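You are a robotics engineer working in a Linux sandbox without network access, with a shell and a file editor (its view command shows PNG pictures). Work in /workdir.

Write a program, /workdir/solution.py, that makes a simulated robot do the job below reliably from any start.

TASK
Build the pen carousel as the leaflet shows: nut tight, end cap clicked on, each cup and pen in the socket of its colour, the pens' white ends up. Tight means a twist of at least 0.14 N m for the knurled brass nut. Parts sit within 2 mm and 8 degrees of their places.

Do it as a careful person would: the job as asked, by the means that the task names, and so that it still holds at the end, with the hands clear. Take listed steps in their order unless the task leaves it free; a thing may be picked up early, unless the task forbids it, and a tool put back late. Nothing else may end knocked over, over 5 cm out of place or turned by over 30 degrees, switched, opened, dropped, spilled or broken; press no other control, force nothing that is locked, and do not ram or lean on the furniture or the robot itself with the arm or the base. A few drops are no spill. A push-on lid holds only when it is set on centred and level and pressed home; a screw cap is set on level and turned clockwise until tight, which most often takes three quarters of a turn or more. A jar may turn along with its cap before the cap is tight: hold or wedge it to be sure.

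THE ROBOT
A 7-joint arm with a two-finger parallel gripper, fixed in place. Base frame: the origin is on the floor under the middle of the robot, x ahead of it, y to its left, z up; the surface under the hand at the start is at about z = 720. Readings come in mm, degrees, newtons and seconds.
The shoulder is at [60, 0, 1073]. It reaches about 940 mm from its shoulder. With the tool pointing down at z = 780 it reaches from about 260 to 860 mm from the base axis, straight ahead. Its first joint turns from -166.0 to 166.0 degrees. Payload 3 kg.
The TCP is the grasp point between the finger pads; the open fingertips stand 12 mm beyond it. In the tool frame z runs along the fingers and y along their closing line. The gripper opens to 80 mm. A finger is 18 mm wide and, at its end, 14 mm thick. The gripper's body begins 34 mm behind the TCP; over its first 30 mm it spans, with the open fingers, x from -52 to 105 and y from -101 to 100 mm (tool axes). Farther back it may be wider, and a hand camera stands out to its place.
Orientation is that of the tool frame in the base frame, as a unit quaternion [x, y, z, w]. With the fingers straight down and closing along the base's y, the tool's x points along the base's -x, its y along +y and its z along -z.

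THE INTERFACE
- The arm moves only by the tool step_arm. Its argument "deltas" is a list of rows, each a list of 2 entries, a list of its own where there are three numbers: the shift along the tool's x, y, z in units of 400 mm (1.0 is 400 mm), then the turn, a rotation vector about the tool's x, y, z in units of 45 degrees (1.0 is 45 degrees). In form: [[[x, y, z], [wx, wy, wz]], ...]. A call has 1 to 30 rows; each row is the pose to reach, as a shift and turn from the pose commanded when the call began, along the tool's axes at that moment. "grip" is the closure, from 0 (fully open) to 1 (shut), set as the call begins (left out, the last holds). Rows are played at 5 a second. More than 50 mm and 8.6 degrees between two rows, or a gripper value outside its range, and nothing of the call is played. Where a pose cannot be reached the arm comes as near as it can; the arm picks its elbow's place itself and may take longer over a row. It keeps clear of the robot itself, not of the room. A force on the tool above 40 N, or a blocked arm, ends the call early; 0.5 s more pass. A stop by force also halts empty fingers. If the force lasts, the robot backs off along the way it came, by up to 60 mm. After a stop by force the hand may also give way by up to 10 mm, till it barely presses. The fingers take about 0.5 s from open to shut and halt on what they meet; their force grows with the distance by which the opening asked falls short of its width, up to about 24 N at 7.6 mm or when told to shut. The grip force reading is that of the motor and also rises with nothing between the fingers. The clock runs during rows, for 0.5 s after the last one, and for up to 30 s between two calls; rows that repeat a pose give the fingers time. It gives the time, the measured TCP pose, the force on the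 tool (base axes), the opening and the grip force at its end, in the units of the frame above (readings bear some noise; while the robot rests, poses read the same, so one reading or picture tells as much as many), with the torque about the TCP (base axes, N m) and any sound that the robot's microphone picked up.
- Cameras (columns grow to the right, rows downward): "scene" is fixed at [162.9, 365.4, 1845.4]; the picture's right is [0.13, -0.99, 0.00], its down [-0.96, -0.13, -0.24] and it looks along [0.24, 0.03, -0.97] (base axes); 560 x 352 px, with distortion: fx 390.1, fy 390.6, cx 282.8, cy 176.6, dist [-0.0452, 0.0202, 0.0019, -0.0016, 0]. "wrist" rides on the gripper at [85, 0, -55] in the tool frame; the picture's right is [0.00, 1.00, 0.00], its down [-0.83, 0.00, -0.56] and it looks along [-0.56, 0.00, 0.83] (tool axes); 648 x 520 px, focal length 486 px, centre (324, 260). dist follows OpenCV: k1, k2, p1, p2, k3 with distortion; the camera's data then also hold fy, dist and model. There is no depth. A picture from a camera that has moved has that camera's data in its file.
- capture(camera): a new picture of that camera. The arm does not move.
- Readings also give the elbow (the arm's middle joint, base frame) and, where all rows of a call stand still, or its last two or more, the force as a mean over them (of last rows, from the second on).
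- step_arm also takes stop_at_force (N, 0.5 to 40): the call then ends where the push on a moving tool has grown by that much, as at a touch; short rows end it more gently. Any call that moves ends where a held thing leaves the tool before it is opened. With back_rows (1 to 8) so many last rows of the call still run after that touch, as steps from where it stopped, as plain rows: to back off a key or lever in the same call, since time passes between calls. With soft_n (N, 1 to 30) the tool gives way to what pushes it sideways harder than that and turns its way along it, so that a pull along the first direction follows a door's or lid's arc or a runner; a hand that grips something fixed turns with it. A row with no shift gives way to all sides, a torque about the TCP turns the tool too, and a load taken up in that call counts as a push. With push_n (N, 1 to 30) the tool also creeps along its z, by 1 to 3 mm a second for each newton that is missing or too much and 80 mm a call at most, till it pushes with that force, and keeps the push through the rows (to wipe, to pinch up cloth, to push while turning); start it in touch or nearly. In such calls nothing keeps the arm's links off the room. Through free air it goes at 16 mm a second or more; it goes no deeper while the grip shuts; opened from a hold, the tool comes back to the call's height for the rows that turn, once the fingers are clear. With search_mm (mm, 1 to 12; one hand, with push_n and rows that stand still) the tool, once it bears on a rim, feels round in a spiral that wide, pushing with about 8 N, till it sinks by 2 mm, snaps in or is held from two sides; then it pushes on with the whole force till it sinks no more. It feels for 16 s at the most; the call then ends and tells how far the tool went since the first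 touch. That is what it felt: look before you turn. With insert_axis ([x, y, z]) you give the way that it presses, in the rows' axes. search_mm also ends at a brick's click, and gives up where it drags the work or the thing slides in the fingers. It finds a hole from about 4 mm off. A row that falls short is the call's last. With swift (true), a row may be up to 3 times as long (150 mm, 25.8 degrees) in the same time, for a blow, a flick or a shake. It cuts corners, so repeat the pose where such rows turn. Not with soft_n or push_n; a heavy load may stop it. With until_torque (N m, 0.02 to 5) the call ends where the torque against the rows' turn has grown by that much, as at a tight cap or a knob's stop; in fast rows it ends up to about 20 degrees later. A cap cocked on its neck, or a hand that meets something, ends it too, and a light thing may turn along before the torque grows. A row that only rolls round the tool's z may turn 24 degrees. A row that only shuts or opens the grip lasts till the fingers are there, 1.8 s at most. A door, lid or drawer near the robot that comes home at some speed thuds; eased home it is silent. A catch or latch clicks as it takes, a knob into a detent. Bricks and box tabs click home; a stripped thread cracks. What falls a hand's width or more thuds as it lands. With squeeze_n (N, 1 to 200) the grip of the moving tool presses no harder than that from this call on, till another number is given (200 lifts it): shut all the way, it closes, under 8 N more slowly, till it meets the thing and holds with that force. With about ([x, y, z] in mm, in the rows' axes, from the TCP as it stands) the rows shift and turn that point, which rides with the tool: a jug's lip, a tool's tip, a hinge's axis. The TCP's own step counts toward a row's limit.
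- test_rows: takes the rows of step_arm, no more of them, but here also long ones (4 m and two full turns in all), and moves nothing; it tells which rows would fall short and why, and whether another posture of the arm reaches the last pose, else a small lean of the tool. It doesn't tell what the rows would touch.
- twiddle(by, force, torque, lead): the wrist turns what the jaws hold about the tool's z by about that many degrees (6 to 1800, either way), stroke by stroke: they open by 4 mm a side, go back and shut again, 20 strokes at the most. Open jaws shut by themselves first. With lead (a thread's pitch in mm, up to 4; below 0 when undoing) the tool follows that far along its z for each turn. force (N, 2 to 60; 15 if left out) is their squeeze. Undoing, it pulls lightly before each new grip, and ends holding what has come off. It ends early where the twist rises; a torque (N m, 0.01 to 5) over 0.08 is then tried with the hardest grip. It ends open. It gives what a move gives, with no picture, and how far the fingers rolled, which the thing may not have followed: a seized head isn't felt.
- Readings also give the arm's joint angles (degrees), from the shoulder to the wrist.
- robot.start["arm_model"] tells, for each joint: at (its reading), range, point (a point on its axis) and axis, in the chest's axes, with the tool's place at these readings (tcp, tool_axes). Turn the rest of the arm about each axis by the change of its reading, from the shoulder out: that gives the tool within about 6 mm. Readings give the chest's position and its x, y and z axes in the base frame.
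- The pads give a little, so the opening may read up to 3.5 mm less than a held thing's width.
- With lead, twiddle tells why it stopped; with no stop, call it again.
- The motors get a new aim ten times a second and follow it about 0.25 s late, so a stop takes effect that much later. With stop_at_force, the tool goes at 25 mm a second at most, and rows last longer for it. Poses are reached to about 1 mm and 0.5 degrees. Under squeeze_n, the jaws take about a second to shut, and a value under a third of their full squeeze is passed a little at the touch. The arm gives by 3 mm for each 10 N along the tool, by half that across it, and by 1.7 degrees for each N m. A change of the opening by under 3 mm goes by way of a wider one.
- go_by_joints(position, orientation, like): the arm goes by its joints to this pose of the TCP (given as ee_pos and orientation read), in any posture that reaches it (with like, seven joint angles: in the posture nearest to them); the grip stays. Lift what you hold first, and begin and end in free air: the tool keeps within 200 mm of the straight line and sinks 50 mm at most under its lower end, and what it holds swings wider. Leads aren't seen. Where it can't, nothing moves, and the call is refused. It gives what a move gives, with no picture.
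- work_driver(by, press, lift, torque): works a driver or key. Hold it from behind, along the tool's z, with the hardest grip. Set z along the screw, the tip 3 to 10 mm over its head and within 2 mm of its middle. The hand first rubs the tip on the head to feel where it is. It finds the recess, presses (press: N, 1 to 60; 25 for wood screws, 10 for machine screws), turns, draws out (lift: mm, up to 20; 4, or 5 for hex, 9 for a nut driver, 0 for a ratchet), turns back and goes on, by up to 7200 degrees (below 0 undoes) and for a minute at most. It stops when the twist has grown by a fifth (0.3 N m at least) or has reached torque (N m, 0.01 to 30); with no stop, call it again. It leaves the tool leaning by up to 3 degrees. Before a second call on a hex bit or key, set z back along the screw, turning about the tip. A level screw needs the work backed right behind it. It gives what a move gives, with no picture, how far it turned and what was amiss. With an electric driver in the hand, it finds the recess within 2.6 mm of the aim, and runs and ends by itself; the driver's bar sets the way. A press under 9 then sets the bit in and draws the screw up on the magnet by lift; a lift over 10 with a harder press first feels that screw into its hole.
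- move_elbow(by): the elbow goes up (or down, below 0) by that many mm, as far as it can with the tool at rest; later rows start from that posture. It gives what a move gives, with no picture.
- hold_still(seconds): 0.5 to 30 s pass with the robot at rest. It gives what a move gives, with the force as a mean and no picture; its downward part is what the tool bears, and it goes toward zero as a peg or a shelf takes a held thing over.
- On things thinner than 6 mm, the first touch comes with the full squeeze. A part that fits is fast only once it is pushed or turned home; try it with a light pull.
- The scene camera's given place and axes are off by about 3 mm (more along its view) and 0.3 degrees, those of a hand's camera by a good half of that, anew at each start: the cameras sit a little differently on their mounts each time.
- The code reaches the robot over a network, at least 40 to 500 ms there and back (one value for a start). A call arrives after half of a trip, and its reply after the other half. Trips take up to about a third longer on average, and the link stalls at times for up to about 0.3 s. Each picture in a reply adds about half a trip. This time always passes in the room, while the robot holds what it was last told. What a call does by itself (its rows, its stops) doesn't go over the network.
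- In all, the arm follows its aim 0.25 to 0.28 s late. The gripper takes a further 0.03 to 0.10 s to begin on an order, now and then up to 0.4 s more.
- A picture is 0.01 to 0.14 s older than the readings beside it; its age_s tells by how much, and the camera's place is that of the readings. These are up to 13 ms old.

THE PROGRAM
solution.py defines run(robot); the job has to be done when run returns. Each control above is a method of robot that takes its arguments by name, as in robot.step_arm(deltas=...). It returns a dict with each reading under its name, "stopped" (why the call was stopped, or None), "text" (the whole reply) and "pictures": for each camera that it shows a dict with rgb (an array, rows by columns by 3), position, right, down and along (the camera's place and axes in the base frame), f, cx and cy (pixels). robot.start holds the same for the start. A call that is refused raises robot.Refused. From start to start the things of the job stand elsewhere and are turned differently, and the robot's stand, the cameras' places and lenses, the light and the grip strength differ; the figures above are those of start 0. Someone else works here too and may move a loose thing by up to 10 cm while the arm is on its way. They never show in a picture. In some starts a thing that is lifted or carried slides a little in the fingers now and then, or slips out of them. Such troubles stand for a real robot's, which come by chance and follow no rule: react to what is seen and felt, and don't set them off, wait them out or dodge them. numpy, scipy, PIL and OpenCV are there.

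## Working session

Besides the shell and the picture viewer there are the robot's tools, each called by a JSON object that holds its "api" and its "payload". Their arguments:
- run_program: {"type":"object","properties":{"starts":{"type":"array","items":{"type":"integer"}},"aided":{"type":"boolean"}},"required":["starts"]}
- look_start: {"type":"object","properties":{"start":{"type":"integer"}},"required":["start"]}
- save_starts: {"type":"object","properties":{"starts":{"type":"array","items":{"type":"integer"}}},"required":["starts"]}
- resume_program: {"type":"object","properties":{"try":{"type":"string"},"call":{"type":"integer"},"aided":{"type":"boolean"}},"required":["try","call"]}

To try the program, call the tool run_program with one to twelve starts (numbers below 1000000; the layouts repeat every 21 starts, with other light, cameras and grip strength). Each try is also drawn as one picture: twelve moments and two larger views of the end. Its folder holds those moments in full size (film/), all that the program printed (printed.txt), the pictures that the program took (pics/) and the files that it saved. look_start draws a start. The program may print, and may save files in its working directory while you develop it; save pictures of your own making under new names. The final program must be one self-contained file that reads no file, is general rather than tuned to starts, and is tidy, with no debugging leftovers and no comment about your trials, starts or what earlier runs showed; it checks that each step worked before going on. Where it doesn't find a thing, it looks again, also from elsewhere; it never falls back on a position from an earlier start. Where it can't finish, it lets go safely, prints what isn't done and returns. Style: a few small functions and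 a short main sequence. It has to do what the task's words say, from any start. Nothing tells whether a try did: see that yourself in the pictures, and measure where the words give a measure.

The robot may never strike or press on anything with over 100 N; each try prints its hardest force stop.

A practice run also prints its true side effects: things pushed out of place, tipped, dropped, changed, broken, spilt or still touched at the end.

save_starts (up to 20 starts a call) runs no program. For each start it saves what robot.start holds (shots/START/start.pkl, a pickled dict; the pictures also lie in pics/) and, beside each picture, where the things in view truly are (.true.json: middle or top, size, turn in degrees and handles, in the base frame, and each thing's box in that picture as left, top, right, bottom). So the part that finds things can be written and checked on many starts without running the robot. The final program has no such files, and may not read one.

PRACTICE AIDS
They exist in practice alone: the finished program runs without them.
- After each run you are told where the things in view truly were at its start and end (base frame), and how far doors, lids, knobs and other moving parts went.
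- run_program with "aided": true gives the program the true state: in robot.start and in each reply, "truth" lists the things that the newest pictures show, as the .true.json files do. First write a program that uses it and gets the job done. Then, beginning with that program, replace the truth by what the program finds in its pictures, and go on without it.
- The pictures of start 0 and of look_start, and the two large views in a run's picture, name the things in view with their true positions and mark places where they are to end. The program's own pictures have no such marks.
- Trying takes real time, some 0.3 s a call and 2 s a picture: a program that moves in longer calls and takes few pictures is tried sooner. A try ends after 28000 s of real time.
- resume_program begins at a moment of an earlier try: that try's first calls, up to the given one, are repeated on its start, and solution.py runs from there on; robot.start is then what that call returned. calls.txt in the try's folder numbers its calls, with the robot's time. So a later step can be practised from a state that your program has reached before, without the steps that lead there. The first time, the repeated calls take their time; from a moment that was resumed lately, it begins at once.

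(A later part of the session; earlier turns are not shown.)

```bash
cd /workdir; sed -n 135,280p src/b_vision.py
```

```text
    def everywhere(self, parts):
        """The sightings of parts of one kind anywhere in the picture."""
        new = [part for part in parts if part not in self.sighted]
        if new:
            eye, along = self.camera[:3, 3], self.camera[:3, 2]
            drop = eye[2] - TABLE
            self.sighted.update(sightings(self, new, eye - along * drop / along[2], 0.8 * drop))
        return self.sighted

    def flatten(self, layer, z, corner, size, cell=1.0):
        """A layer of the picture laid onto a level grid at height z."""
        plane = np.array([[cell, 0, corner[0]], [0, cell, corner[1]], [0, 0, z], [0, 0, 1]])
        warp = self.lens @ np.linalg.inv(self.camera)[:3] @ plane
        return cv2.warpPerspective(layer, warp, size, flags=cv2.INTER_LINEAR | cv2.WARP_INVERSE_MAP)


# ---------------------------------------------------------------- finding things

CELL = 1.5      # of the grids on which things are sought


def annulus(inner, outer):
    """An averaging kernel over an annulus, and the direction of each of its cells."""
    span = np.arange(-int(outer / CELL) - 1, int(outer / CELL) + 2)
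    dx, dy = np.meshgrid(span, span)
    distance = np.hypot(dx, dy)
    weight = np.clip(outer / CELL + 0.5 - distance, 0, 1) * np.clip(distance - inner / CELL + 0.5, 0, 1)
    return (weight / weight.sum()).astype(np.float32), np.arctan2(dy, dx).astype(np.float32)


def roundness(view, z, radius, corner, size):
    """For each cell of a grid, how clearly a circle at this height shows round it."""
    fine = view.flatten(view.image, z, corner - CELL / 4, (2 * size, 2 * size), CELL / 2)
    cos, sin = cv2.split(cv2.resize(grain(fine), (size, size), interpolation=cv2.INTER_AREA))
    weight, angle = annulus(radius - CELL / 2, radius + CELL / 2)
    return cv2.filter2D(cos, -1, weight * np.cos(2 * angle)) + cv2.filter2D(sin, -1, weight * np.sin(2 * angle))


def rims_showing(view, part, base, corner, size):
    """For each cell of a grid, how clearly the rims show of a part that stands there at this height."""
    return np.clip(np.mean([roundness(view, base + z, radius, corner, size) for z, radius in part.shape.rims], 0), 0, 1)


def marks_showing(view, part, base, corner, size, marks):
    """The same for its coloured marks."""
    layers = [view.flatten(view.tint(part.tint(tint)), base + z, corner, (size, size), CELL) for tint, z, _, _ in marks]
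    shares = [cv2.filter2D(layer, -1, annulus(*mark[2:])[0]) for layer, mark in zip(layers, marks)]
    return np.clip(shares, 0, 1).prod(0) ** (1 / len(marks))


def peaks(scores, corner, count):
    """The highest peaks of a grid: score, x, y."""
    found = []
    for _ in range(count):
        _, best, _, cell = cv2.minMaxLoc(scores)
        found.append((best, *(corner + CELL * np.array(cell))))
        cv2.circle(scores, cell, int(12 / CELL), 0, -1)
    return found


def sightings(view, parts, centre, reach):
    """For standing parts of one kind, the places within reach of the centre that look most like each."""
    shape, base = parts[0].shape, parts[0].rest
    half = int((reach + shape.radius + 12) / CELL)
    corner, size = np.asarray(centre[:2]) - half * CELL, 2 * half + 1
    rims = rims_showing(view, parts[0], base, corner, size)
    rims *= cv2.circle(np.zeros_like(rims), (half, half), int(reach / CELL), 1, -1)
    return {part: peaks(rims * marks_showing(view, part, base, corner, size, shape.marks), corner, 8) for part in parts}


def mosaic(views, tint, corner, size, cell):
    """The share of the views in which each cell of the table's plane has this tint."""
    hits = sum(view.flatten(view.tint(tint), TABLE + 1, corner, (size, size), cell) for view in views)
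    looks = sum(view.flatten(view.clear, TABLE + 1, corner, (size, size), cell) for view in views)
    return hits / np.maximum(looks, 0.5)


def find_table(views, centre):
    """The lines that bound the table top, each as its outward normal and its offset."""
    cell, size = 10.0, 201
    corner = centre[:2] - cell * (size // 2)
    labels = ndimage.label(ndimage.binary_opening(mosaic(views, "wood", corner, size, cell) > 0.5, iterations=2))[0]
    top = labels == np.bincount(labels[labels > 0]).argmax()
    return ConvexHull(corner + cell * np.argwhere(top)[:, ::-1]).equations


def find_leaflet(views, centre):
    """The pose of the leaflet's lower edge near the centre: x points away from its face, y along it."""
    cell, size = 3.0, 401
    corner = centre[:2] - cell * (size // 2)
    paper, wood = (mosaic(views, tint, corner, size, cell) for tint in ("pale", "wood"))
    length = int(LEAFLET_WIDTH / cell)
    best = (-1, None)
    for angle in angle_of(centre - SHOULDER) + np.arange(-75, 75, 1.5):
        spin = cv2.getRotationMatrix2D((size // 2, size // 2), angle, 1)
        p, w = (cv2.warpAffine(layer, spin, (size, size)) for layer in (paper, wood))
        ends = cv2.blur(w, (8, 10))
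        score = (np.roll(cv2.blur(p, (3, length)), -2, 1) * np.roll(cv2.blur(w, (5, length)), 4, 1)
                 * np.roll(1 - cv2.blur(w, (25, length)), -13, 1)
                 * (0.3 + np.roll(ends, (length // 2 + 8, -3), (0, 1)) + np.roll(ends, (-length // 2 - 8, -3), (0, 1))))
        _, value, _, at = cv2.minMaxLoc(score)
        if value > best[0]:
            best = (value, pose(centre, angle * Z) @ pose((*(cell * (np.array(at) - size // 2)), 0)))
    return best


# ---------------------------------------------------------------- measuring things

def circle(radius):
    """Points on a level circle, and its direction at each."""
    around = np.linspace(0, 2 * np.pi, int(16 + 1.2 * radius), endpoint=False)
    cos, sin = np.cos(around), np.sin(around)
    return radius * np.c_[cos, sin, 0 * cos], np.c_[-sin, cos, 0 * cos]


def outline(part, view):
    """Points on the part's edges as this view sees them, and the edges' directions, in the base frame."""
    shape, points, tangents = part.shape, [], []
    for x, y, z, radius in [(0, 0, z, radius) for z, radius in shape.rims] + shape.lines:
        ring, along = circle(radius)
        points.append(ring + (x, y, z))
        tangents.append(along)
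    eye = apply(np.linalg.inv(part.pose), view.camera[:3, 3])
    for x, y, radius, bottom, top in shape.bosses:
        ring, along = circle(radius)
        far = ring @ (eye - (x, y, 0)) < radius ** 2
        points.append(ring + (x, y, 0) + np.outer(np.where(far, top, bottom), Z))
        tangents.append(along)
    for radius, bottom, top in shape.walls:
        heights = np.linspace(bottom, top, int(5 + (top - bottom) / 4))
        spread = np.degrees(np.arccos(min(radius / np.hypot(*eye[:2]), 1)))
        for side in (-spread, spread):
            points.append(radius * heading(angle_of(eye) + side) + np.outer(heights, Z))
            tangents.append(np.tile(Z, (len(heights), 1)))
    for z, apothem in shape.hexes:
        for angle in range(0, 360, 60):
            along = heading(angle + 90)
            points.append(apothem * (heading(angle) + np.outer(np.linspace(-0.4, 0.4, 5), along)) + z * Z)
            tangents.append(np.tile(along, (5, 1)))
    return apply(part.pose, np.vstack(points)), np.vstack(tangents) @ part.pose[:3, :3].T


def visible_outline(parts, view, others):
    """The same for several parts, without what they, the others or the fingers hide."""
    points, tangents = [], []
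    for part in parts:
```

```bash
cd /workdir; cat dev/r4.py dev/s1.py dev/lib.py dev/lg.sh dev/ed.py dev/t16.py; ls runs | tail -30
```

```text
def dropper(job, plan):
    arm, insert, move = job.arm, job.insert, job.arm.move
    def dropping_insert():
        if job.held.name not in plan: return insert()
        share, tilt = plan.pop(job.held.name); z0 = arm.aim[2, 3]
        def dropping_move(tool, opening=None):
            if np.hypot(*(tool[:2, 3] - arm.aim[:2, 3])) < 5: return move(tool, opening)
            poses = path(arm.aim, tool); k = int(round(share * (len(poses) - 1)))
            SPY.say(f"DROP {job.held.name} {share} {tilt}")
            if k: arm.follow(poses[:k + 1])
            if tilt:
                a = arm.aim; ob = job.obstacles()
                opts = [tool_pose(a[:3, 3] + h * Z, azimuth(a[:3, 3]) + roll, sg * tilt) for h in (0, 40, 80) for roll in (0, 90, 180, -90) for sg in (1, -1)]
                for t in opts:
                    if all(ob.clearance(q, 50) > 15 for q in path(a, t)) and 250 < stretch(t) < 690 and arm.reaches(path(a, t)): move(t); break
            rest = poses[k + 1:k + 4] if 0 < k < len(poses) - 4 and not tilt else [arm.aim]
            arm.move = move
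            arm.follow(rest + [rest[-1]] * 2, job.held.shape.width + 3); arm.grip(0)
            raise Trouble("it slipped out of the fingers (dev)")
        arm.move = dropping_move
        try: return insert()
        finally: arm.move = move
    job.insert = dropping_insert

def dev_run(robot):
    job = Job(Arm(robot)); job.survey()
    key = min(SCEN, key=lambda k: np.hypot(*(job.foot.place[:2] - k))); skip, plan = SCEN[key]; plan = dict(plan)
    dropper(job, plan); job.make_room()
    for part in job.in_order():
        if part.kind in skip or part.name in skip: continue
        if not job.attempt(job.fit, part, 3):
            part.fitted = False; print('FAILED', part.name)
            if part.kind in ('bearing', 'turntable', 'sleeve', 'ring'): break
        if SPY.n > 1000 or not plan: break
    job.arm.rise_to(TABLE + 300); job.look_round(job.base.place, 900)
SCEN = {
 (437, 480): ((), {'bearing': (0.5, 30), 'sleeve': (0.3, 80), 'ring': (0.4, 30), 'collar': (0.5, 40), 'nut': (0.4, 80), 'cap': (0.3, 80)}),
 (523, 223): ((), {'turntable': (0.5, 0), 'sleeve': (0.7, 0), 'ring': (0.6, 0), 'collar': (0.7, 0), 'nut': (0.7, 0), 'cap': (0.7, 0)}),
 (444, 450): (('collar', 'nut', 'cap'), {'red cup': (0, 80), 'orange cup': (0.3, 80), 'yellow cup': (0.4, 70), 'green cup': (0.85, 0), 'red pen': (0.6, 0), 'orange pen': (0.85, 0)}),
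 (508, 308): (('collar', 'nut', 'cap', 'cup'), {'red pen': (0.1, 0), 'orange pen': (0.3, 0), 'yellow pen': (0.5, 0), 'green pen': (0.75, 0), 'blue pen': (0.9, 0), 'purple pen': (0.4, 0)}),
}
import json,glob,os,sys
exec(''.join(open(f).read() for f in sorted(glob.glob('/workdir/src/[a-y]_*.py'))))
CAMT=np.eye(4); CAMT[:3,3]=[85,0,-55]; _a=np.radians(34.2); CAMT[:3,:3]=np.array([[0,1,0],[-np.cos(_a),0,-np.sin(_a)],[-np.sin(_a),0,np.cos(_a)]]).T
import pickle
np.set_printoptions(suppress=True,linewidth=200)
def pic(f):
    c=json.load(open(f[:-4]+'.json')); c['rgb']=cv2.imread(f)[...,::-1]; return c
def load(f,optics,opening=80):
    v=View(pic(f),opening,optics); v.file=f; return v
class Run:
    def __init__(s,name):
        s.d=d=glob.glob('/workdir/runs/'+name)[0]; s.calls,s.S=pickle.load(open(d+'/calls.pkl','rb')); fs=sorted(glob.glob(d+'/pics/*wrist.png'),key=lambda f:int(os.path.basename(f).split('_')[0]))
        s.files=dict(zip([i for i,c in enumerate(s.calls,1) if c[0]=='capture'],fs[1:])); s.first=fs[0]
        s.T0=min(s.S.items())[1]
    def at(s,n):
        S=s.S[n]; class_=type('A',(),{}); arm=class_(); op=Optics.__new__(Optics); op.gains=np.array(S['gains']); op.mount=np.array(S['mount'])
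        op.to_tool=np.array(S['to_tool']) if 'to_tool' in S else np.linalg.inv(camera_pose(pic(s.files[n])))@np.array(S['tool'])
        arm.optics=op; arm.bias=np.array(S.get('bias',[0,0,0.])); arm.tool=arm.aim=np.array(S['tool']); arm.opening=S['opening']; job=Job(arm); restore(job,S); return job,load(s.files[n],op,S['opening'])
def restore(job,S):
    for p in job.parts:
        m,p.fitted=S['parts'][p.name]; p.pose=None if m is None else np.array(m)
        if p.name==S['held']: job.held=p
    job.holes=np.array(S.get('holes',[])); job.solids={k:tuple(np.array(x) for x in v) for k,v in S['solids'].items()}; job.in_tool=None if S['in_tool'] is None else np.array(S['in_tool'])
def overlay(view,parts,others=(),k=2,size=None):
    P,T=visible_outline(parts,view,others); uv=view.project(P); c=(uv.min(0)+uv.max(0))/2 if len(uv) else np.array([324,260]); size=size or 480
    if len(uv): k=min(size/(np.ptp(uv,axis=0).max()+30),6)
    M=np.array([[k,0,size/2-k*c[0]],[0,k,size/2-k*c[1]]]); im=cv2.warpAffine(np.ascontiguousarray(view.raw[...,::-1]),M,(size,size),flags=cv2.INTER_CUBIC)
    for q in uv: cv2.circle(im,tuple(np.round((k*(q-c)+size/2)*16).astype(int)),14,(0,255,0),-1,cv2.LINE_AA,4)
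    return im
def sheet(ims,cols,out='/workdir/v/a.png'):
    ims=list(ims)
    while len(ims)%cols: ims.append(ims[0]*0)
    cv2.imwrite(out,np.vstack([np.hstack(ims[i:i+cols]) for i in range(0,len(ims),cols)]))
def truth(s):
    out={}
    for f in glob.glob(f'/workdir/shots/{s%21}/pics/*.true.json'):
        for o in json.load(open(f))['things']:
            w=o['name'].split(); out[(w[0]+' ' if w[-1] in('cup','pen') else '')+w[-1]]=o
    return out
#!/bin/bash
# lg.sh run from to width
grep -v '^ *[0-9]* *\(\. \|test None\|PIC\)' /workdir/runs/$1/log.txt | awk -v a=$2 -v b=$3 '$1>=a && $1<=b' | sed 's/  */ /g; s/\[ /[/g' | cut -c1-${4:-170}
import glob
def sub(a,b,n=1):
    fs=[f for f in sorted(glob.glob('/workdir/src/*.py')) if a in open(f).read()]
    assert len(fs)==1,(a,fs); s=open(fs[0]).read(); assert s.count(a)==n,(a,s.count(a)); open(fs[0],'w').write(s.replace(a,b))
def between(f,a,b,new):
    f='/workdir/src/'+f; s=open(f).read(); assert s.count(a)==1,(a,s.count(a)); i=s.index(a); j=s.index(b,i) if b else len(s); open(f,'w').write(s[:i]+new+s[j:])
from lib import *
import time
def stage(r,a,b):
    ks=[k for k in sorted(r.files) if a<k<=b]; job,_=r.at(ks[0]); views=[r.at(k)[1] for k in ks]
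    for v in views: v.optics=views[0].optics
    sv=[r.at(k)[1] for k in sorted(r.files)[:12]]
    for v in sv: v.optics=views[0].optics
    job.edges=find_table(sv,job.foot.place); return job,views
def true_after(r,name,b):
    for k in sorted(r.S):
        if k>=b and name in r.S[k].get('truth',{}): o=r.S[k]['truth'][name]; return o['centre'],o['tilt']
if __name__=='__main__':
  for run,name,a,b in (('018_start10','bearing',79,90),('018_start11','turntable',184,193),('018_start12','yellow cup',325,334),('018_start12','green cup',392,402),('018_start13','yellow pen',340,349),('018_start13','yellow pen',349,363),('018_start13','green pen',579,589),('018_start13','purple pen',699,709),('018_start13','purple pen',709,724),('018_start13','red pen',220,233),('018_start13','orange pen',285,298)):
    r=Run(run); job,views=stage(r,a,b); part=[p for p in job.parts if p.name==name][0]; t=time.time()
    print(run,name,len(views),'true',true_after(r,name,b))
    for s,part.pose in job.guesses(views,part,part.middle,200): print('    %.2f'%s,part.middle.round(1),part.axis.round(2),'%.0f'%lean_of(part.axis))
    print('    %.0fs'%(time.time()-t))
011_start6
011_start7
011_start8
011_start9
012_start0
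012_start3
012_start4
012_start9
013_start0
014_start0
014_start3
014_start4
014_start9
015_start9
016_start1
016_start3
016_start6
016_start9
017_start2
017_start5
017_start7
017_start8
018_start10
018_start11
018_start12
018_start13
019_start11
019_start13
019_start14
019_start16
```

```bash
cd /workdir; cat src/[a-y]_*.py > solution.py; cp -r src src_019; for r in 019_start14 019_start11 019_start16; do echo == $r; cat runs/$r/printed.txt | cut -c1-150; grep -n 'DROP' runs/$r/log.txt; done; echo; grep -l 'left the tool' runs/0*/calls.txt 2>/dev/null | wc -l; for f in runs/0{1[0-7],0*}_*/printed.txt; do grep -H 'slipped' $f; done | cut -c1-120
```

```text
== 019_start14
bearing: it slipped out of the fingers (dev)
bearing: it isn't where it was
sleeve: it slipped out of the fingers (dev)
ring: it slipped out of the fingers (dev)
collar: it slipped out of the fingers (dev)
collar: can't find the collar
collar: can't find the collar
FAILED collar
nut: it slipped out of the fingers (dev)
nut: it doesn't sit in its place
nut: it doesn't get tight
FAILED nut
cap: it slipped out of the fingers (dev)
cap: no room for the hand to grip it
cap: no free spot to put it down
cap: no free spot to put it down
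FAILED cap
calls 839 clock 2682.0 cpu 2079
76:  56   DROP bearing 0.5 30
280: 176   DROP sleeve 0.3 80
394: 245   DROP ring 0.4 30
508: 314   DROP collar 0.5 40
865: 615   DROP nut 0.4 80
1046: 736   DROP cap 0.3 80
== 019_start11
turntable: it slipped out of the fingers (dev)
sleeve: it slipped out of the fingers (dev)
ring: it slipped out of the fingers (dev)
collar: it slipped out of the fingers (dev)
collar: can't find the collar
collar: no room for the hand to grip it
FAILED collar
nut: it slipped out of the fingers (dev)
cap: it slipped out of the fingers (dev)
calls 621 clock 1707.2 cpu 1301
164: 118   DROP turntable 0.5 0
275: 184   DROP sleeve 0.7 0
390: 254   DROP ring 0.6 0
507: 323   DROP collar 0.7 0
705: 471   DROP nut 0.7 0
832: 551   DROP cap 0.7 0
== 019_start16
red cup: it slipped out of the fingers (dev)
orange cup: it slipped out of the fingers (dev)
yellow cup: it isn't where it was
yellow cup: it slipped out of the fingers (dev)
yellow cup: it isn't where it was
FAILED yellow cup
green cup: it slipped out of the fingers (dev)
green cup: no room for the hand to grip it
green cup: no room for the hand to grip it
FAILED green cup
red pen: it slipped out of the fingers (dev)
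red pen: no room for the hand to grip it
red pen: no room for the hand to grip it
FAILED red pen
orange pen: it slipped out of the fingers (dev)
orange pen: it isn't where it was
calls 696 clock 1414.9 cpu 324
276: 163   DROP red cup 0 80
387: 229   DROP orange cup 0.3 80
551: 329   DROP yellow cup 0.4 70
635: 379   DROP green cup 0.85 0
838: 494   DROP red pen 0.6 0
953: 561   DROP orange pen 0.85 0

0
runs/014_start3/printed.txt:ring: it slipped out of the fingers
runs/016_start6/printed.txt:orange cup: it slipped out of the fingers
runs/016_start9/printed.txt:bearing: it slipped out of the fingers
runs/017_start2/printed.txt:turntable: it slipped out of the fingers
runs/017_start2/printed.txt:turntable: it slipped out of the fingers
```

```bash
cd /workdir; ls runs | tr '\n' ' '; echo; for d in runs/0{0*,1[0-7]}_*; do n=$(grep -c 'left the tool' $d/log.txt 2>/dev/null); echo "$(basename $d) calls=$(wc -l < $d/calls.txt) left=$n | $(grep -v '^calls' $d/printed.txt | cut -c1-60 | head -5 | tr '\n' ';' | cut -c1-200)"; done | tail -22
```

```text
002_start0 003_start0 004_start0 005_start0 006_start0 007_start0 008_start0 009_start0 010_start0 011_start0 011_start1 011_start10 011_start11 011_start2 011_start3 011_start4 011_start5 011_start6 011_start7 011_start8 011_start9 012_start0 012_start3 012_start4 012_start9 013_start0 014_start0 014_start3 014_start4 014_start9 015_start9 016_start1 016_start3 016_start6 016_start9 017_start2 017_start5 017_start7 017_start8 018_start10 018_start11 018_start12 018_start13 019_start11 019_start13 019_start14 019_start16 
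011_start6 calls=16 left= | s [20.5, 471.3, 1147.5] F [0.2, 0.3, -0.8] T [0.02, 0.0, -0.;[80.3, -2.7, 14.2, 107.7, 0.5, 94.7, -0.6];dict_keys(['stopped', 'text', 'taken', 'pictures']) taken;s [258.2, 428.4, 1148.3] F [0.4, -0.1,
011_start7 calls=16 left= | s [487.7, -199.4, 1148.9] F [0.8, 1.3, 0.2] T [-0.04, -0.01,;[10.0, -3.2, -34.1, 107.5, -1.4, 95.2, 1.4];dict_keys(['stopped', 'text', 'taken', 'pictures']) taken;s [531.6, 43.4, 1147.3] F [0.1, -0.4,
011_start8 calls=16 left= | s [18.9, 469.6, 1148.0] F [-0.7, -0.1, -0.2] T [0.0, 0.01, -;[86.6, -2.9, 8.2, 107.9, 0.4, 94.8, -0.1];dict_keys(['stopped', 'text', 'taken', 'pictures']) taken;s [257.9, 427.4, 1150.3] F [-0.1, 0.6, 
011_start9 calls=16 left= | s [486.2, -198.7, 1149.7] F [-0.2, 0.3, -0.3] T [0.01, 0.0, ;[-2.0, -3.2, -22.4, 107.7, -1.0, 95.3, 0.9];dict_keys(['stopped', 'text', 'taken', 'pictures']) taken;s [527.7, 39.9, 1146.8] F [-0.5, -0.2
012_start0 calls=123 left=0 | sleeve can't see the sleeve in the fingers;
012_start3 calls=82 left=3 | bearing the arm was stopped: stopped in row 6: the held thin;
012_start4 calls=79 left=0 | Traceback (most recent call last):;  File "solution.py", line 1131, in run;    try: (globals().get('dev_run') or _run)(SPY);         ~~~~~~~~~~~~~~~~~~~~~~~~~~~~~~~~~~^^^^^;  File "solution.py", line 
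012_start9 calls=79 left=0 | Traceback (most recent call last):;  File "solution.py", line 1131, in run;    try: (globals().get('dev_run') or _run)(SPY);         ~~~~~~~~~~~~~~~~~~~~~~~~~~~~~~~~~~^^^^^;  File "solution.py", line 
013_start0 calls=171 left=0 | clock: 195.1;ee_pos: [98.1, 758.9, 901.8];orientation: [0.866, -0.499, 0.0, 0.0];ft_force: [0.1, 0.0, -1.0];mean force: [0.02, 0.01, 0.15];
014_start0 calls=510 left=0 | cap: can't see it in the fingers;cap: can't get hold of the cap;cap: can't get hold of the cap;cap: can't get hold of the cap;cap: can't get hold of the cap;
014_start3 calls=404 left=1 | ring: it slipped out of the fingers;cap: can't see it in the fingers;cap: can't see it in the fingers;cap: can't get hold of the cap;cap: can't get hold of the cap;
014_start4 calls=242 left=0 | turntable: it won't go into its place;turntable: can't find the turntable;turntable: can't find the turntable;turntable: can't find the turntable;turntable: can't find the turntable;
014_start9 calls=226 left=0 | collar: no room for the hand;collar: no room for the hand;collar: no room for the hand;collar: no room for the hand;collar: no room for the hand;
015_start9 calls=148 left=0 | {'at': [15.07, -32.76, 0.55, 152.94, 0.35, 59.82, 15.36], 'r;[11.5, -1.9, -6.4, 146.3, -0.4, 35.9, 0.4] [131.8, 4.3, 1392;chest position: [-0.0, 0.0, 1072.9];chest axes: [[1.0, 0.0, 0.0], [0.0, 1.0, 0
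016_start1 calls=706 left=0 | green cup: can't see it in the fingers;green cup: can't see it in the fingers;blue pen: can't get hold of the blue pen;blue pen: can't get hold of the blue pen;
016_start3 calls=796 left=0 | blue pen: can't get hold of the blue pen;blue pen: can't get hold of the blue pen;purple pen: can't get hold of the purple pen;purple pen: can't get hold of the purple pen;
016_start6 calls=857 left=1 | orange cup: it slipped out of the fingers;green cup: can't see it in the fingers;blue cup: can't see the carousel;blue cup: the arm was stopped: stopped in row 5: the force o;orange pen: can't get hol
016_start9 calls=884 left=1 | bearing: it slipped out of the fingers;yellow pen: can't get hold of the yellow pen;yellow pen: can't get hold of the yellow pen;blue pen: can't get hold of the blue pen;blue pen: can't get hold of th
017_start2 calls=440 left=2 | turntable: it slipped out of the fingers;turntable: it slipped out of the fingers;sleeve: it isn't where it was;collar: it isn't between the fingers;collar: it isn't between the fingers;
017_start5 calls=547 left=0 | sleeve: it isn't where it was;The carousel is built.;
017_start7 calls=515 left=0 | The carousel is built.;
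017_start8 calls=534 left=0 | The carousel is built.;
```

```bash
cd /workdir; dev/lg.sh 019_start14 310 420 200; echo; dev/lg.sh 019_start11 320 440 200
```

```text
 312 < take collar[633. 485.8 720. ]0.0/0.0 = None 
 312 < pick collar[633. 485.8 720. ]0.0/0.0 = None 
 312 > insert t=705
 313 < first_in_reach = [436.9 480.3 825.8]roll1tilt0.3 clear [37.0] 
 313 < best_way = [195.00,0] 
 314 DROP collar 0.5 40
 319 ! insert Trouble('it slipped out of the fingers (dev)')
 319 ! fit Trouble('it slipped out of the fingers (dev)')
 319 > recover collar[633. 485.8 720. ]0.0/0.0 t=715
 320 > search collar[508.8 488.9 866.4]47.3/40.2 t=716
 329 < identify = [collar] [0.85, 0.87, 0.87, 0.86, 0.92, 0.83, 0.79, 0.74, 0.74, 0.78, 0.78, 0.79]
 329 < revise_moved collar[508.8 488.9 866.4]47.3/40.2 = False 
 329 > examine collar[427.6 479.1 798.5]26.3/34.6 t=729
 343 < examine collar[408.4 467.3 794.2]43.5/3.6 = False middle [408.6 467.5 798.7] axis [0.05 0.04 1. ] TRUE [543.0, 630.0, 735.0] yaw -76.0 tilt 90 [0.07, 0.11, 0.0, 0.0, 0.0, 0.14, 0.0, -0.05, 0.0,
 360 < identify = [collar] [0.87, 0.89, 0.92, 0.86, 0.87, 0.86, 0.93, 0.84, 0.75, 0.72, 0.75, 0.77, 0.74, 0.75]
 360 < revise_moved collar[508.8 488.9 866.4]47.3/40.2 = False 
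 360 > examine collar[410.9 497.8 791.6]-10.2/12.5 t=838
 375 < examine collar[429.4 514.3 783.9]129.0/20.3 = False middle [428.4 515.5 788.1] axis [-0.22 0.27 0.94] TRUE [543.0, 630.0, 735.0] yaw -76.0 tilt 90 [0.0, -0.05, 0.0, 0.16, 0.17, 0.43, 0.47, 0.0,
 406 < identify = [collar] [0.88, 0.89, 0.92, 0.86, 0.87, 0.86, 0.91, 0.84, 0.75, 0.74, 0.76, 0.77, 0.75, 0.75]
 406 < revise_moved collar[508.8 488.9 866.4]47.3/40.2 = False 
 406 > examine collar[411.7 495.9 792.9]5.3/10.2 t=965

 321 < take collar[537.9 76.2 720. ]0.0/0.0 = None 
 321 < pick collar[537.9 76.2 720. ]0.0/0.0 = None 
 321 > insert t=696
 322 < first_in_reach = [522.9 225.3 827.1]roll76tilt5.3 clear [37.0] 
 322 < best_way = [225.00,0] 
 323 DROP collar 0.7 0
 326 ! insert Trouble('it slipped out of the fingers (dev)')
 326 ! fit Trouble('it slipped out of the fingers (dev)')
 326 > recover collar[537.9 76.2 720. ]0.0/0.0 t=702
 327 > search collar[525. 218.3 874.2]101.1/0.1 t=704
 336 < identify = [collar] [0.91, 0.87, 0.9, 0.92, 0.9, 0.64, 0.8, 0.63, 0.71, 0.75, 0.67]
 336 < revise_moved collar[525. 218.3 874.2]101.1/0.1 = False 
 352 < identify = [collar] [0.0, 0.0, 0.0, 0.0, 0.23, 0.04, 0.18, 0.05, 0.0, 0.02, 0.05, 0.2, 0.91, 0.93, 0.87, 0.9, 0.88, 0.93, 0.9, 0.64, 0.8, 0.63, 0.76, 0.75, 0.73]
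 352 < revise_moved collar[525. 218.3 874.2]101.1/0.1 = False 
 352 > examine collar[533.6 256.2 789.5]-133.1/23.8 t=765
 364 < examine collar[502.1 249.8 792. ]-86.1/19.2 = False middle [502.2 248.3 796.3] axis [0.02 -0.33 0.94] TRUE [336.0, 59.0, 735.0] yaw -170.0 tilt 90 [0.5, 0.07, 0.13, 0.22, 0.0, 0.25, 0.52, 0.25,
 364 > examine collar[553.4 224.6 766.1]-20.1/11.1 t=817
 377 < examine collar[554.5 226.8 767.3]-49.9/16.4 = False middle [555.4 225.8 771.6] axis [0.18 -0.22 0.96] TRUE [336.0, 59.0, 735.0] yaw -170.0 tilt 90 [0.42, 0.13, 0.16, 0.24, 0.22, 0.0, 0.15, 0.11
 403 < identify = [collar] [0.87, 0.91, 0.93, 0.87, 0.89, 0.88, 0.91, 0.88, 0.73, 0.75, 0.67, 0.77, 0.76, 0.75]
 403 < revise_moved collar[525. 218.3 874.2]101.1/0.1 = False 
 403 > examine collar[503.2 247.4 794.6]-56.1/10.7 t=937
 416 < examine collar[490. 230.5 790. ]10.3/30.2 = False middle [492.3 230.9 793.9] axis [0.5 0.09 0.86] TRUE [336.0, 59.0, 735.0] yaw -170.0 tilt 90 [0.0, 0.45, 0.23, 0.0, 0.05, 0.02, 0.0, 0.31, 0.0,
 416 > examine collar[492. 218.5 791.4]-7.0/24.2 t=991
 429 < examine collar[532.5 181.4 793.9]103.5/50.8 = False middle [531.7 184.8 796.8] axis [-0.18 0.75 0.63] TRUE [336.0, 59.0, 735.0] yaw -170.0 tilt 90 [0.24, 0.08, 0.37, 0.41, 0.06, 0.13, 0.0, 0.17
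 429 ! search Trouble("can't find the collar")
 429 ! recover Trouble("can't find the collar")
 429 > recover collar[525. 218.3 874.2]101.1/0.1 t=1046
 429 > search collar[525. 218.3 874.2]101.1/0.1 t=1046
```

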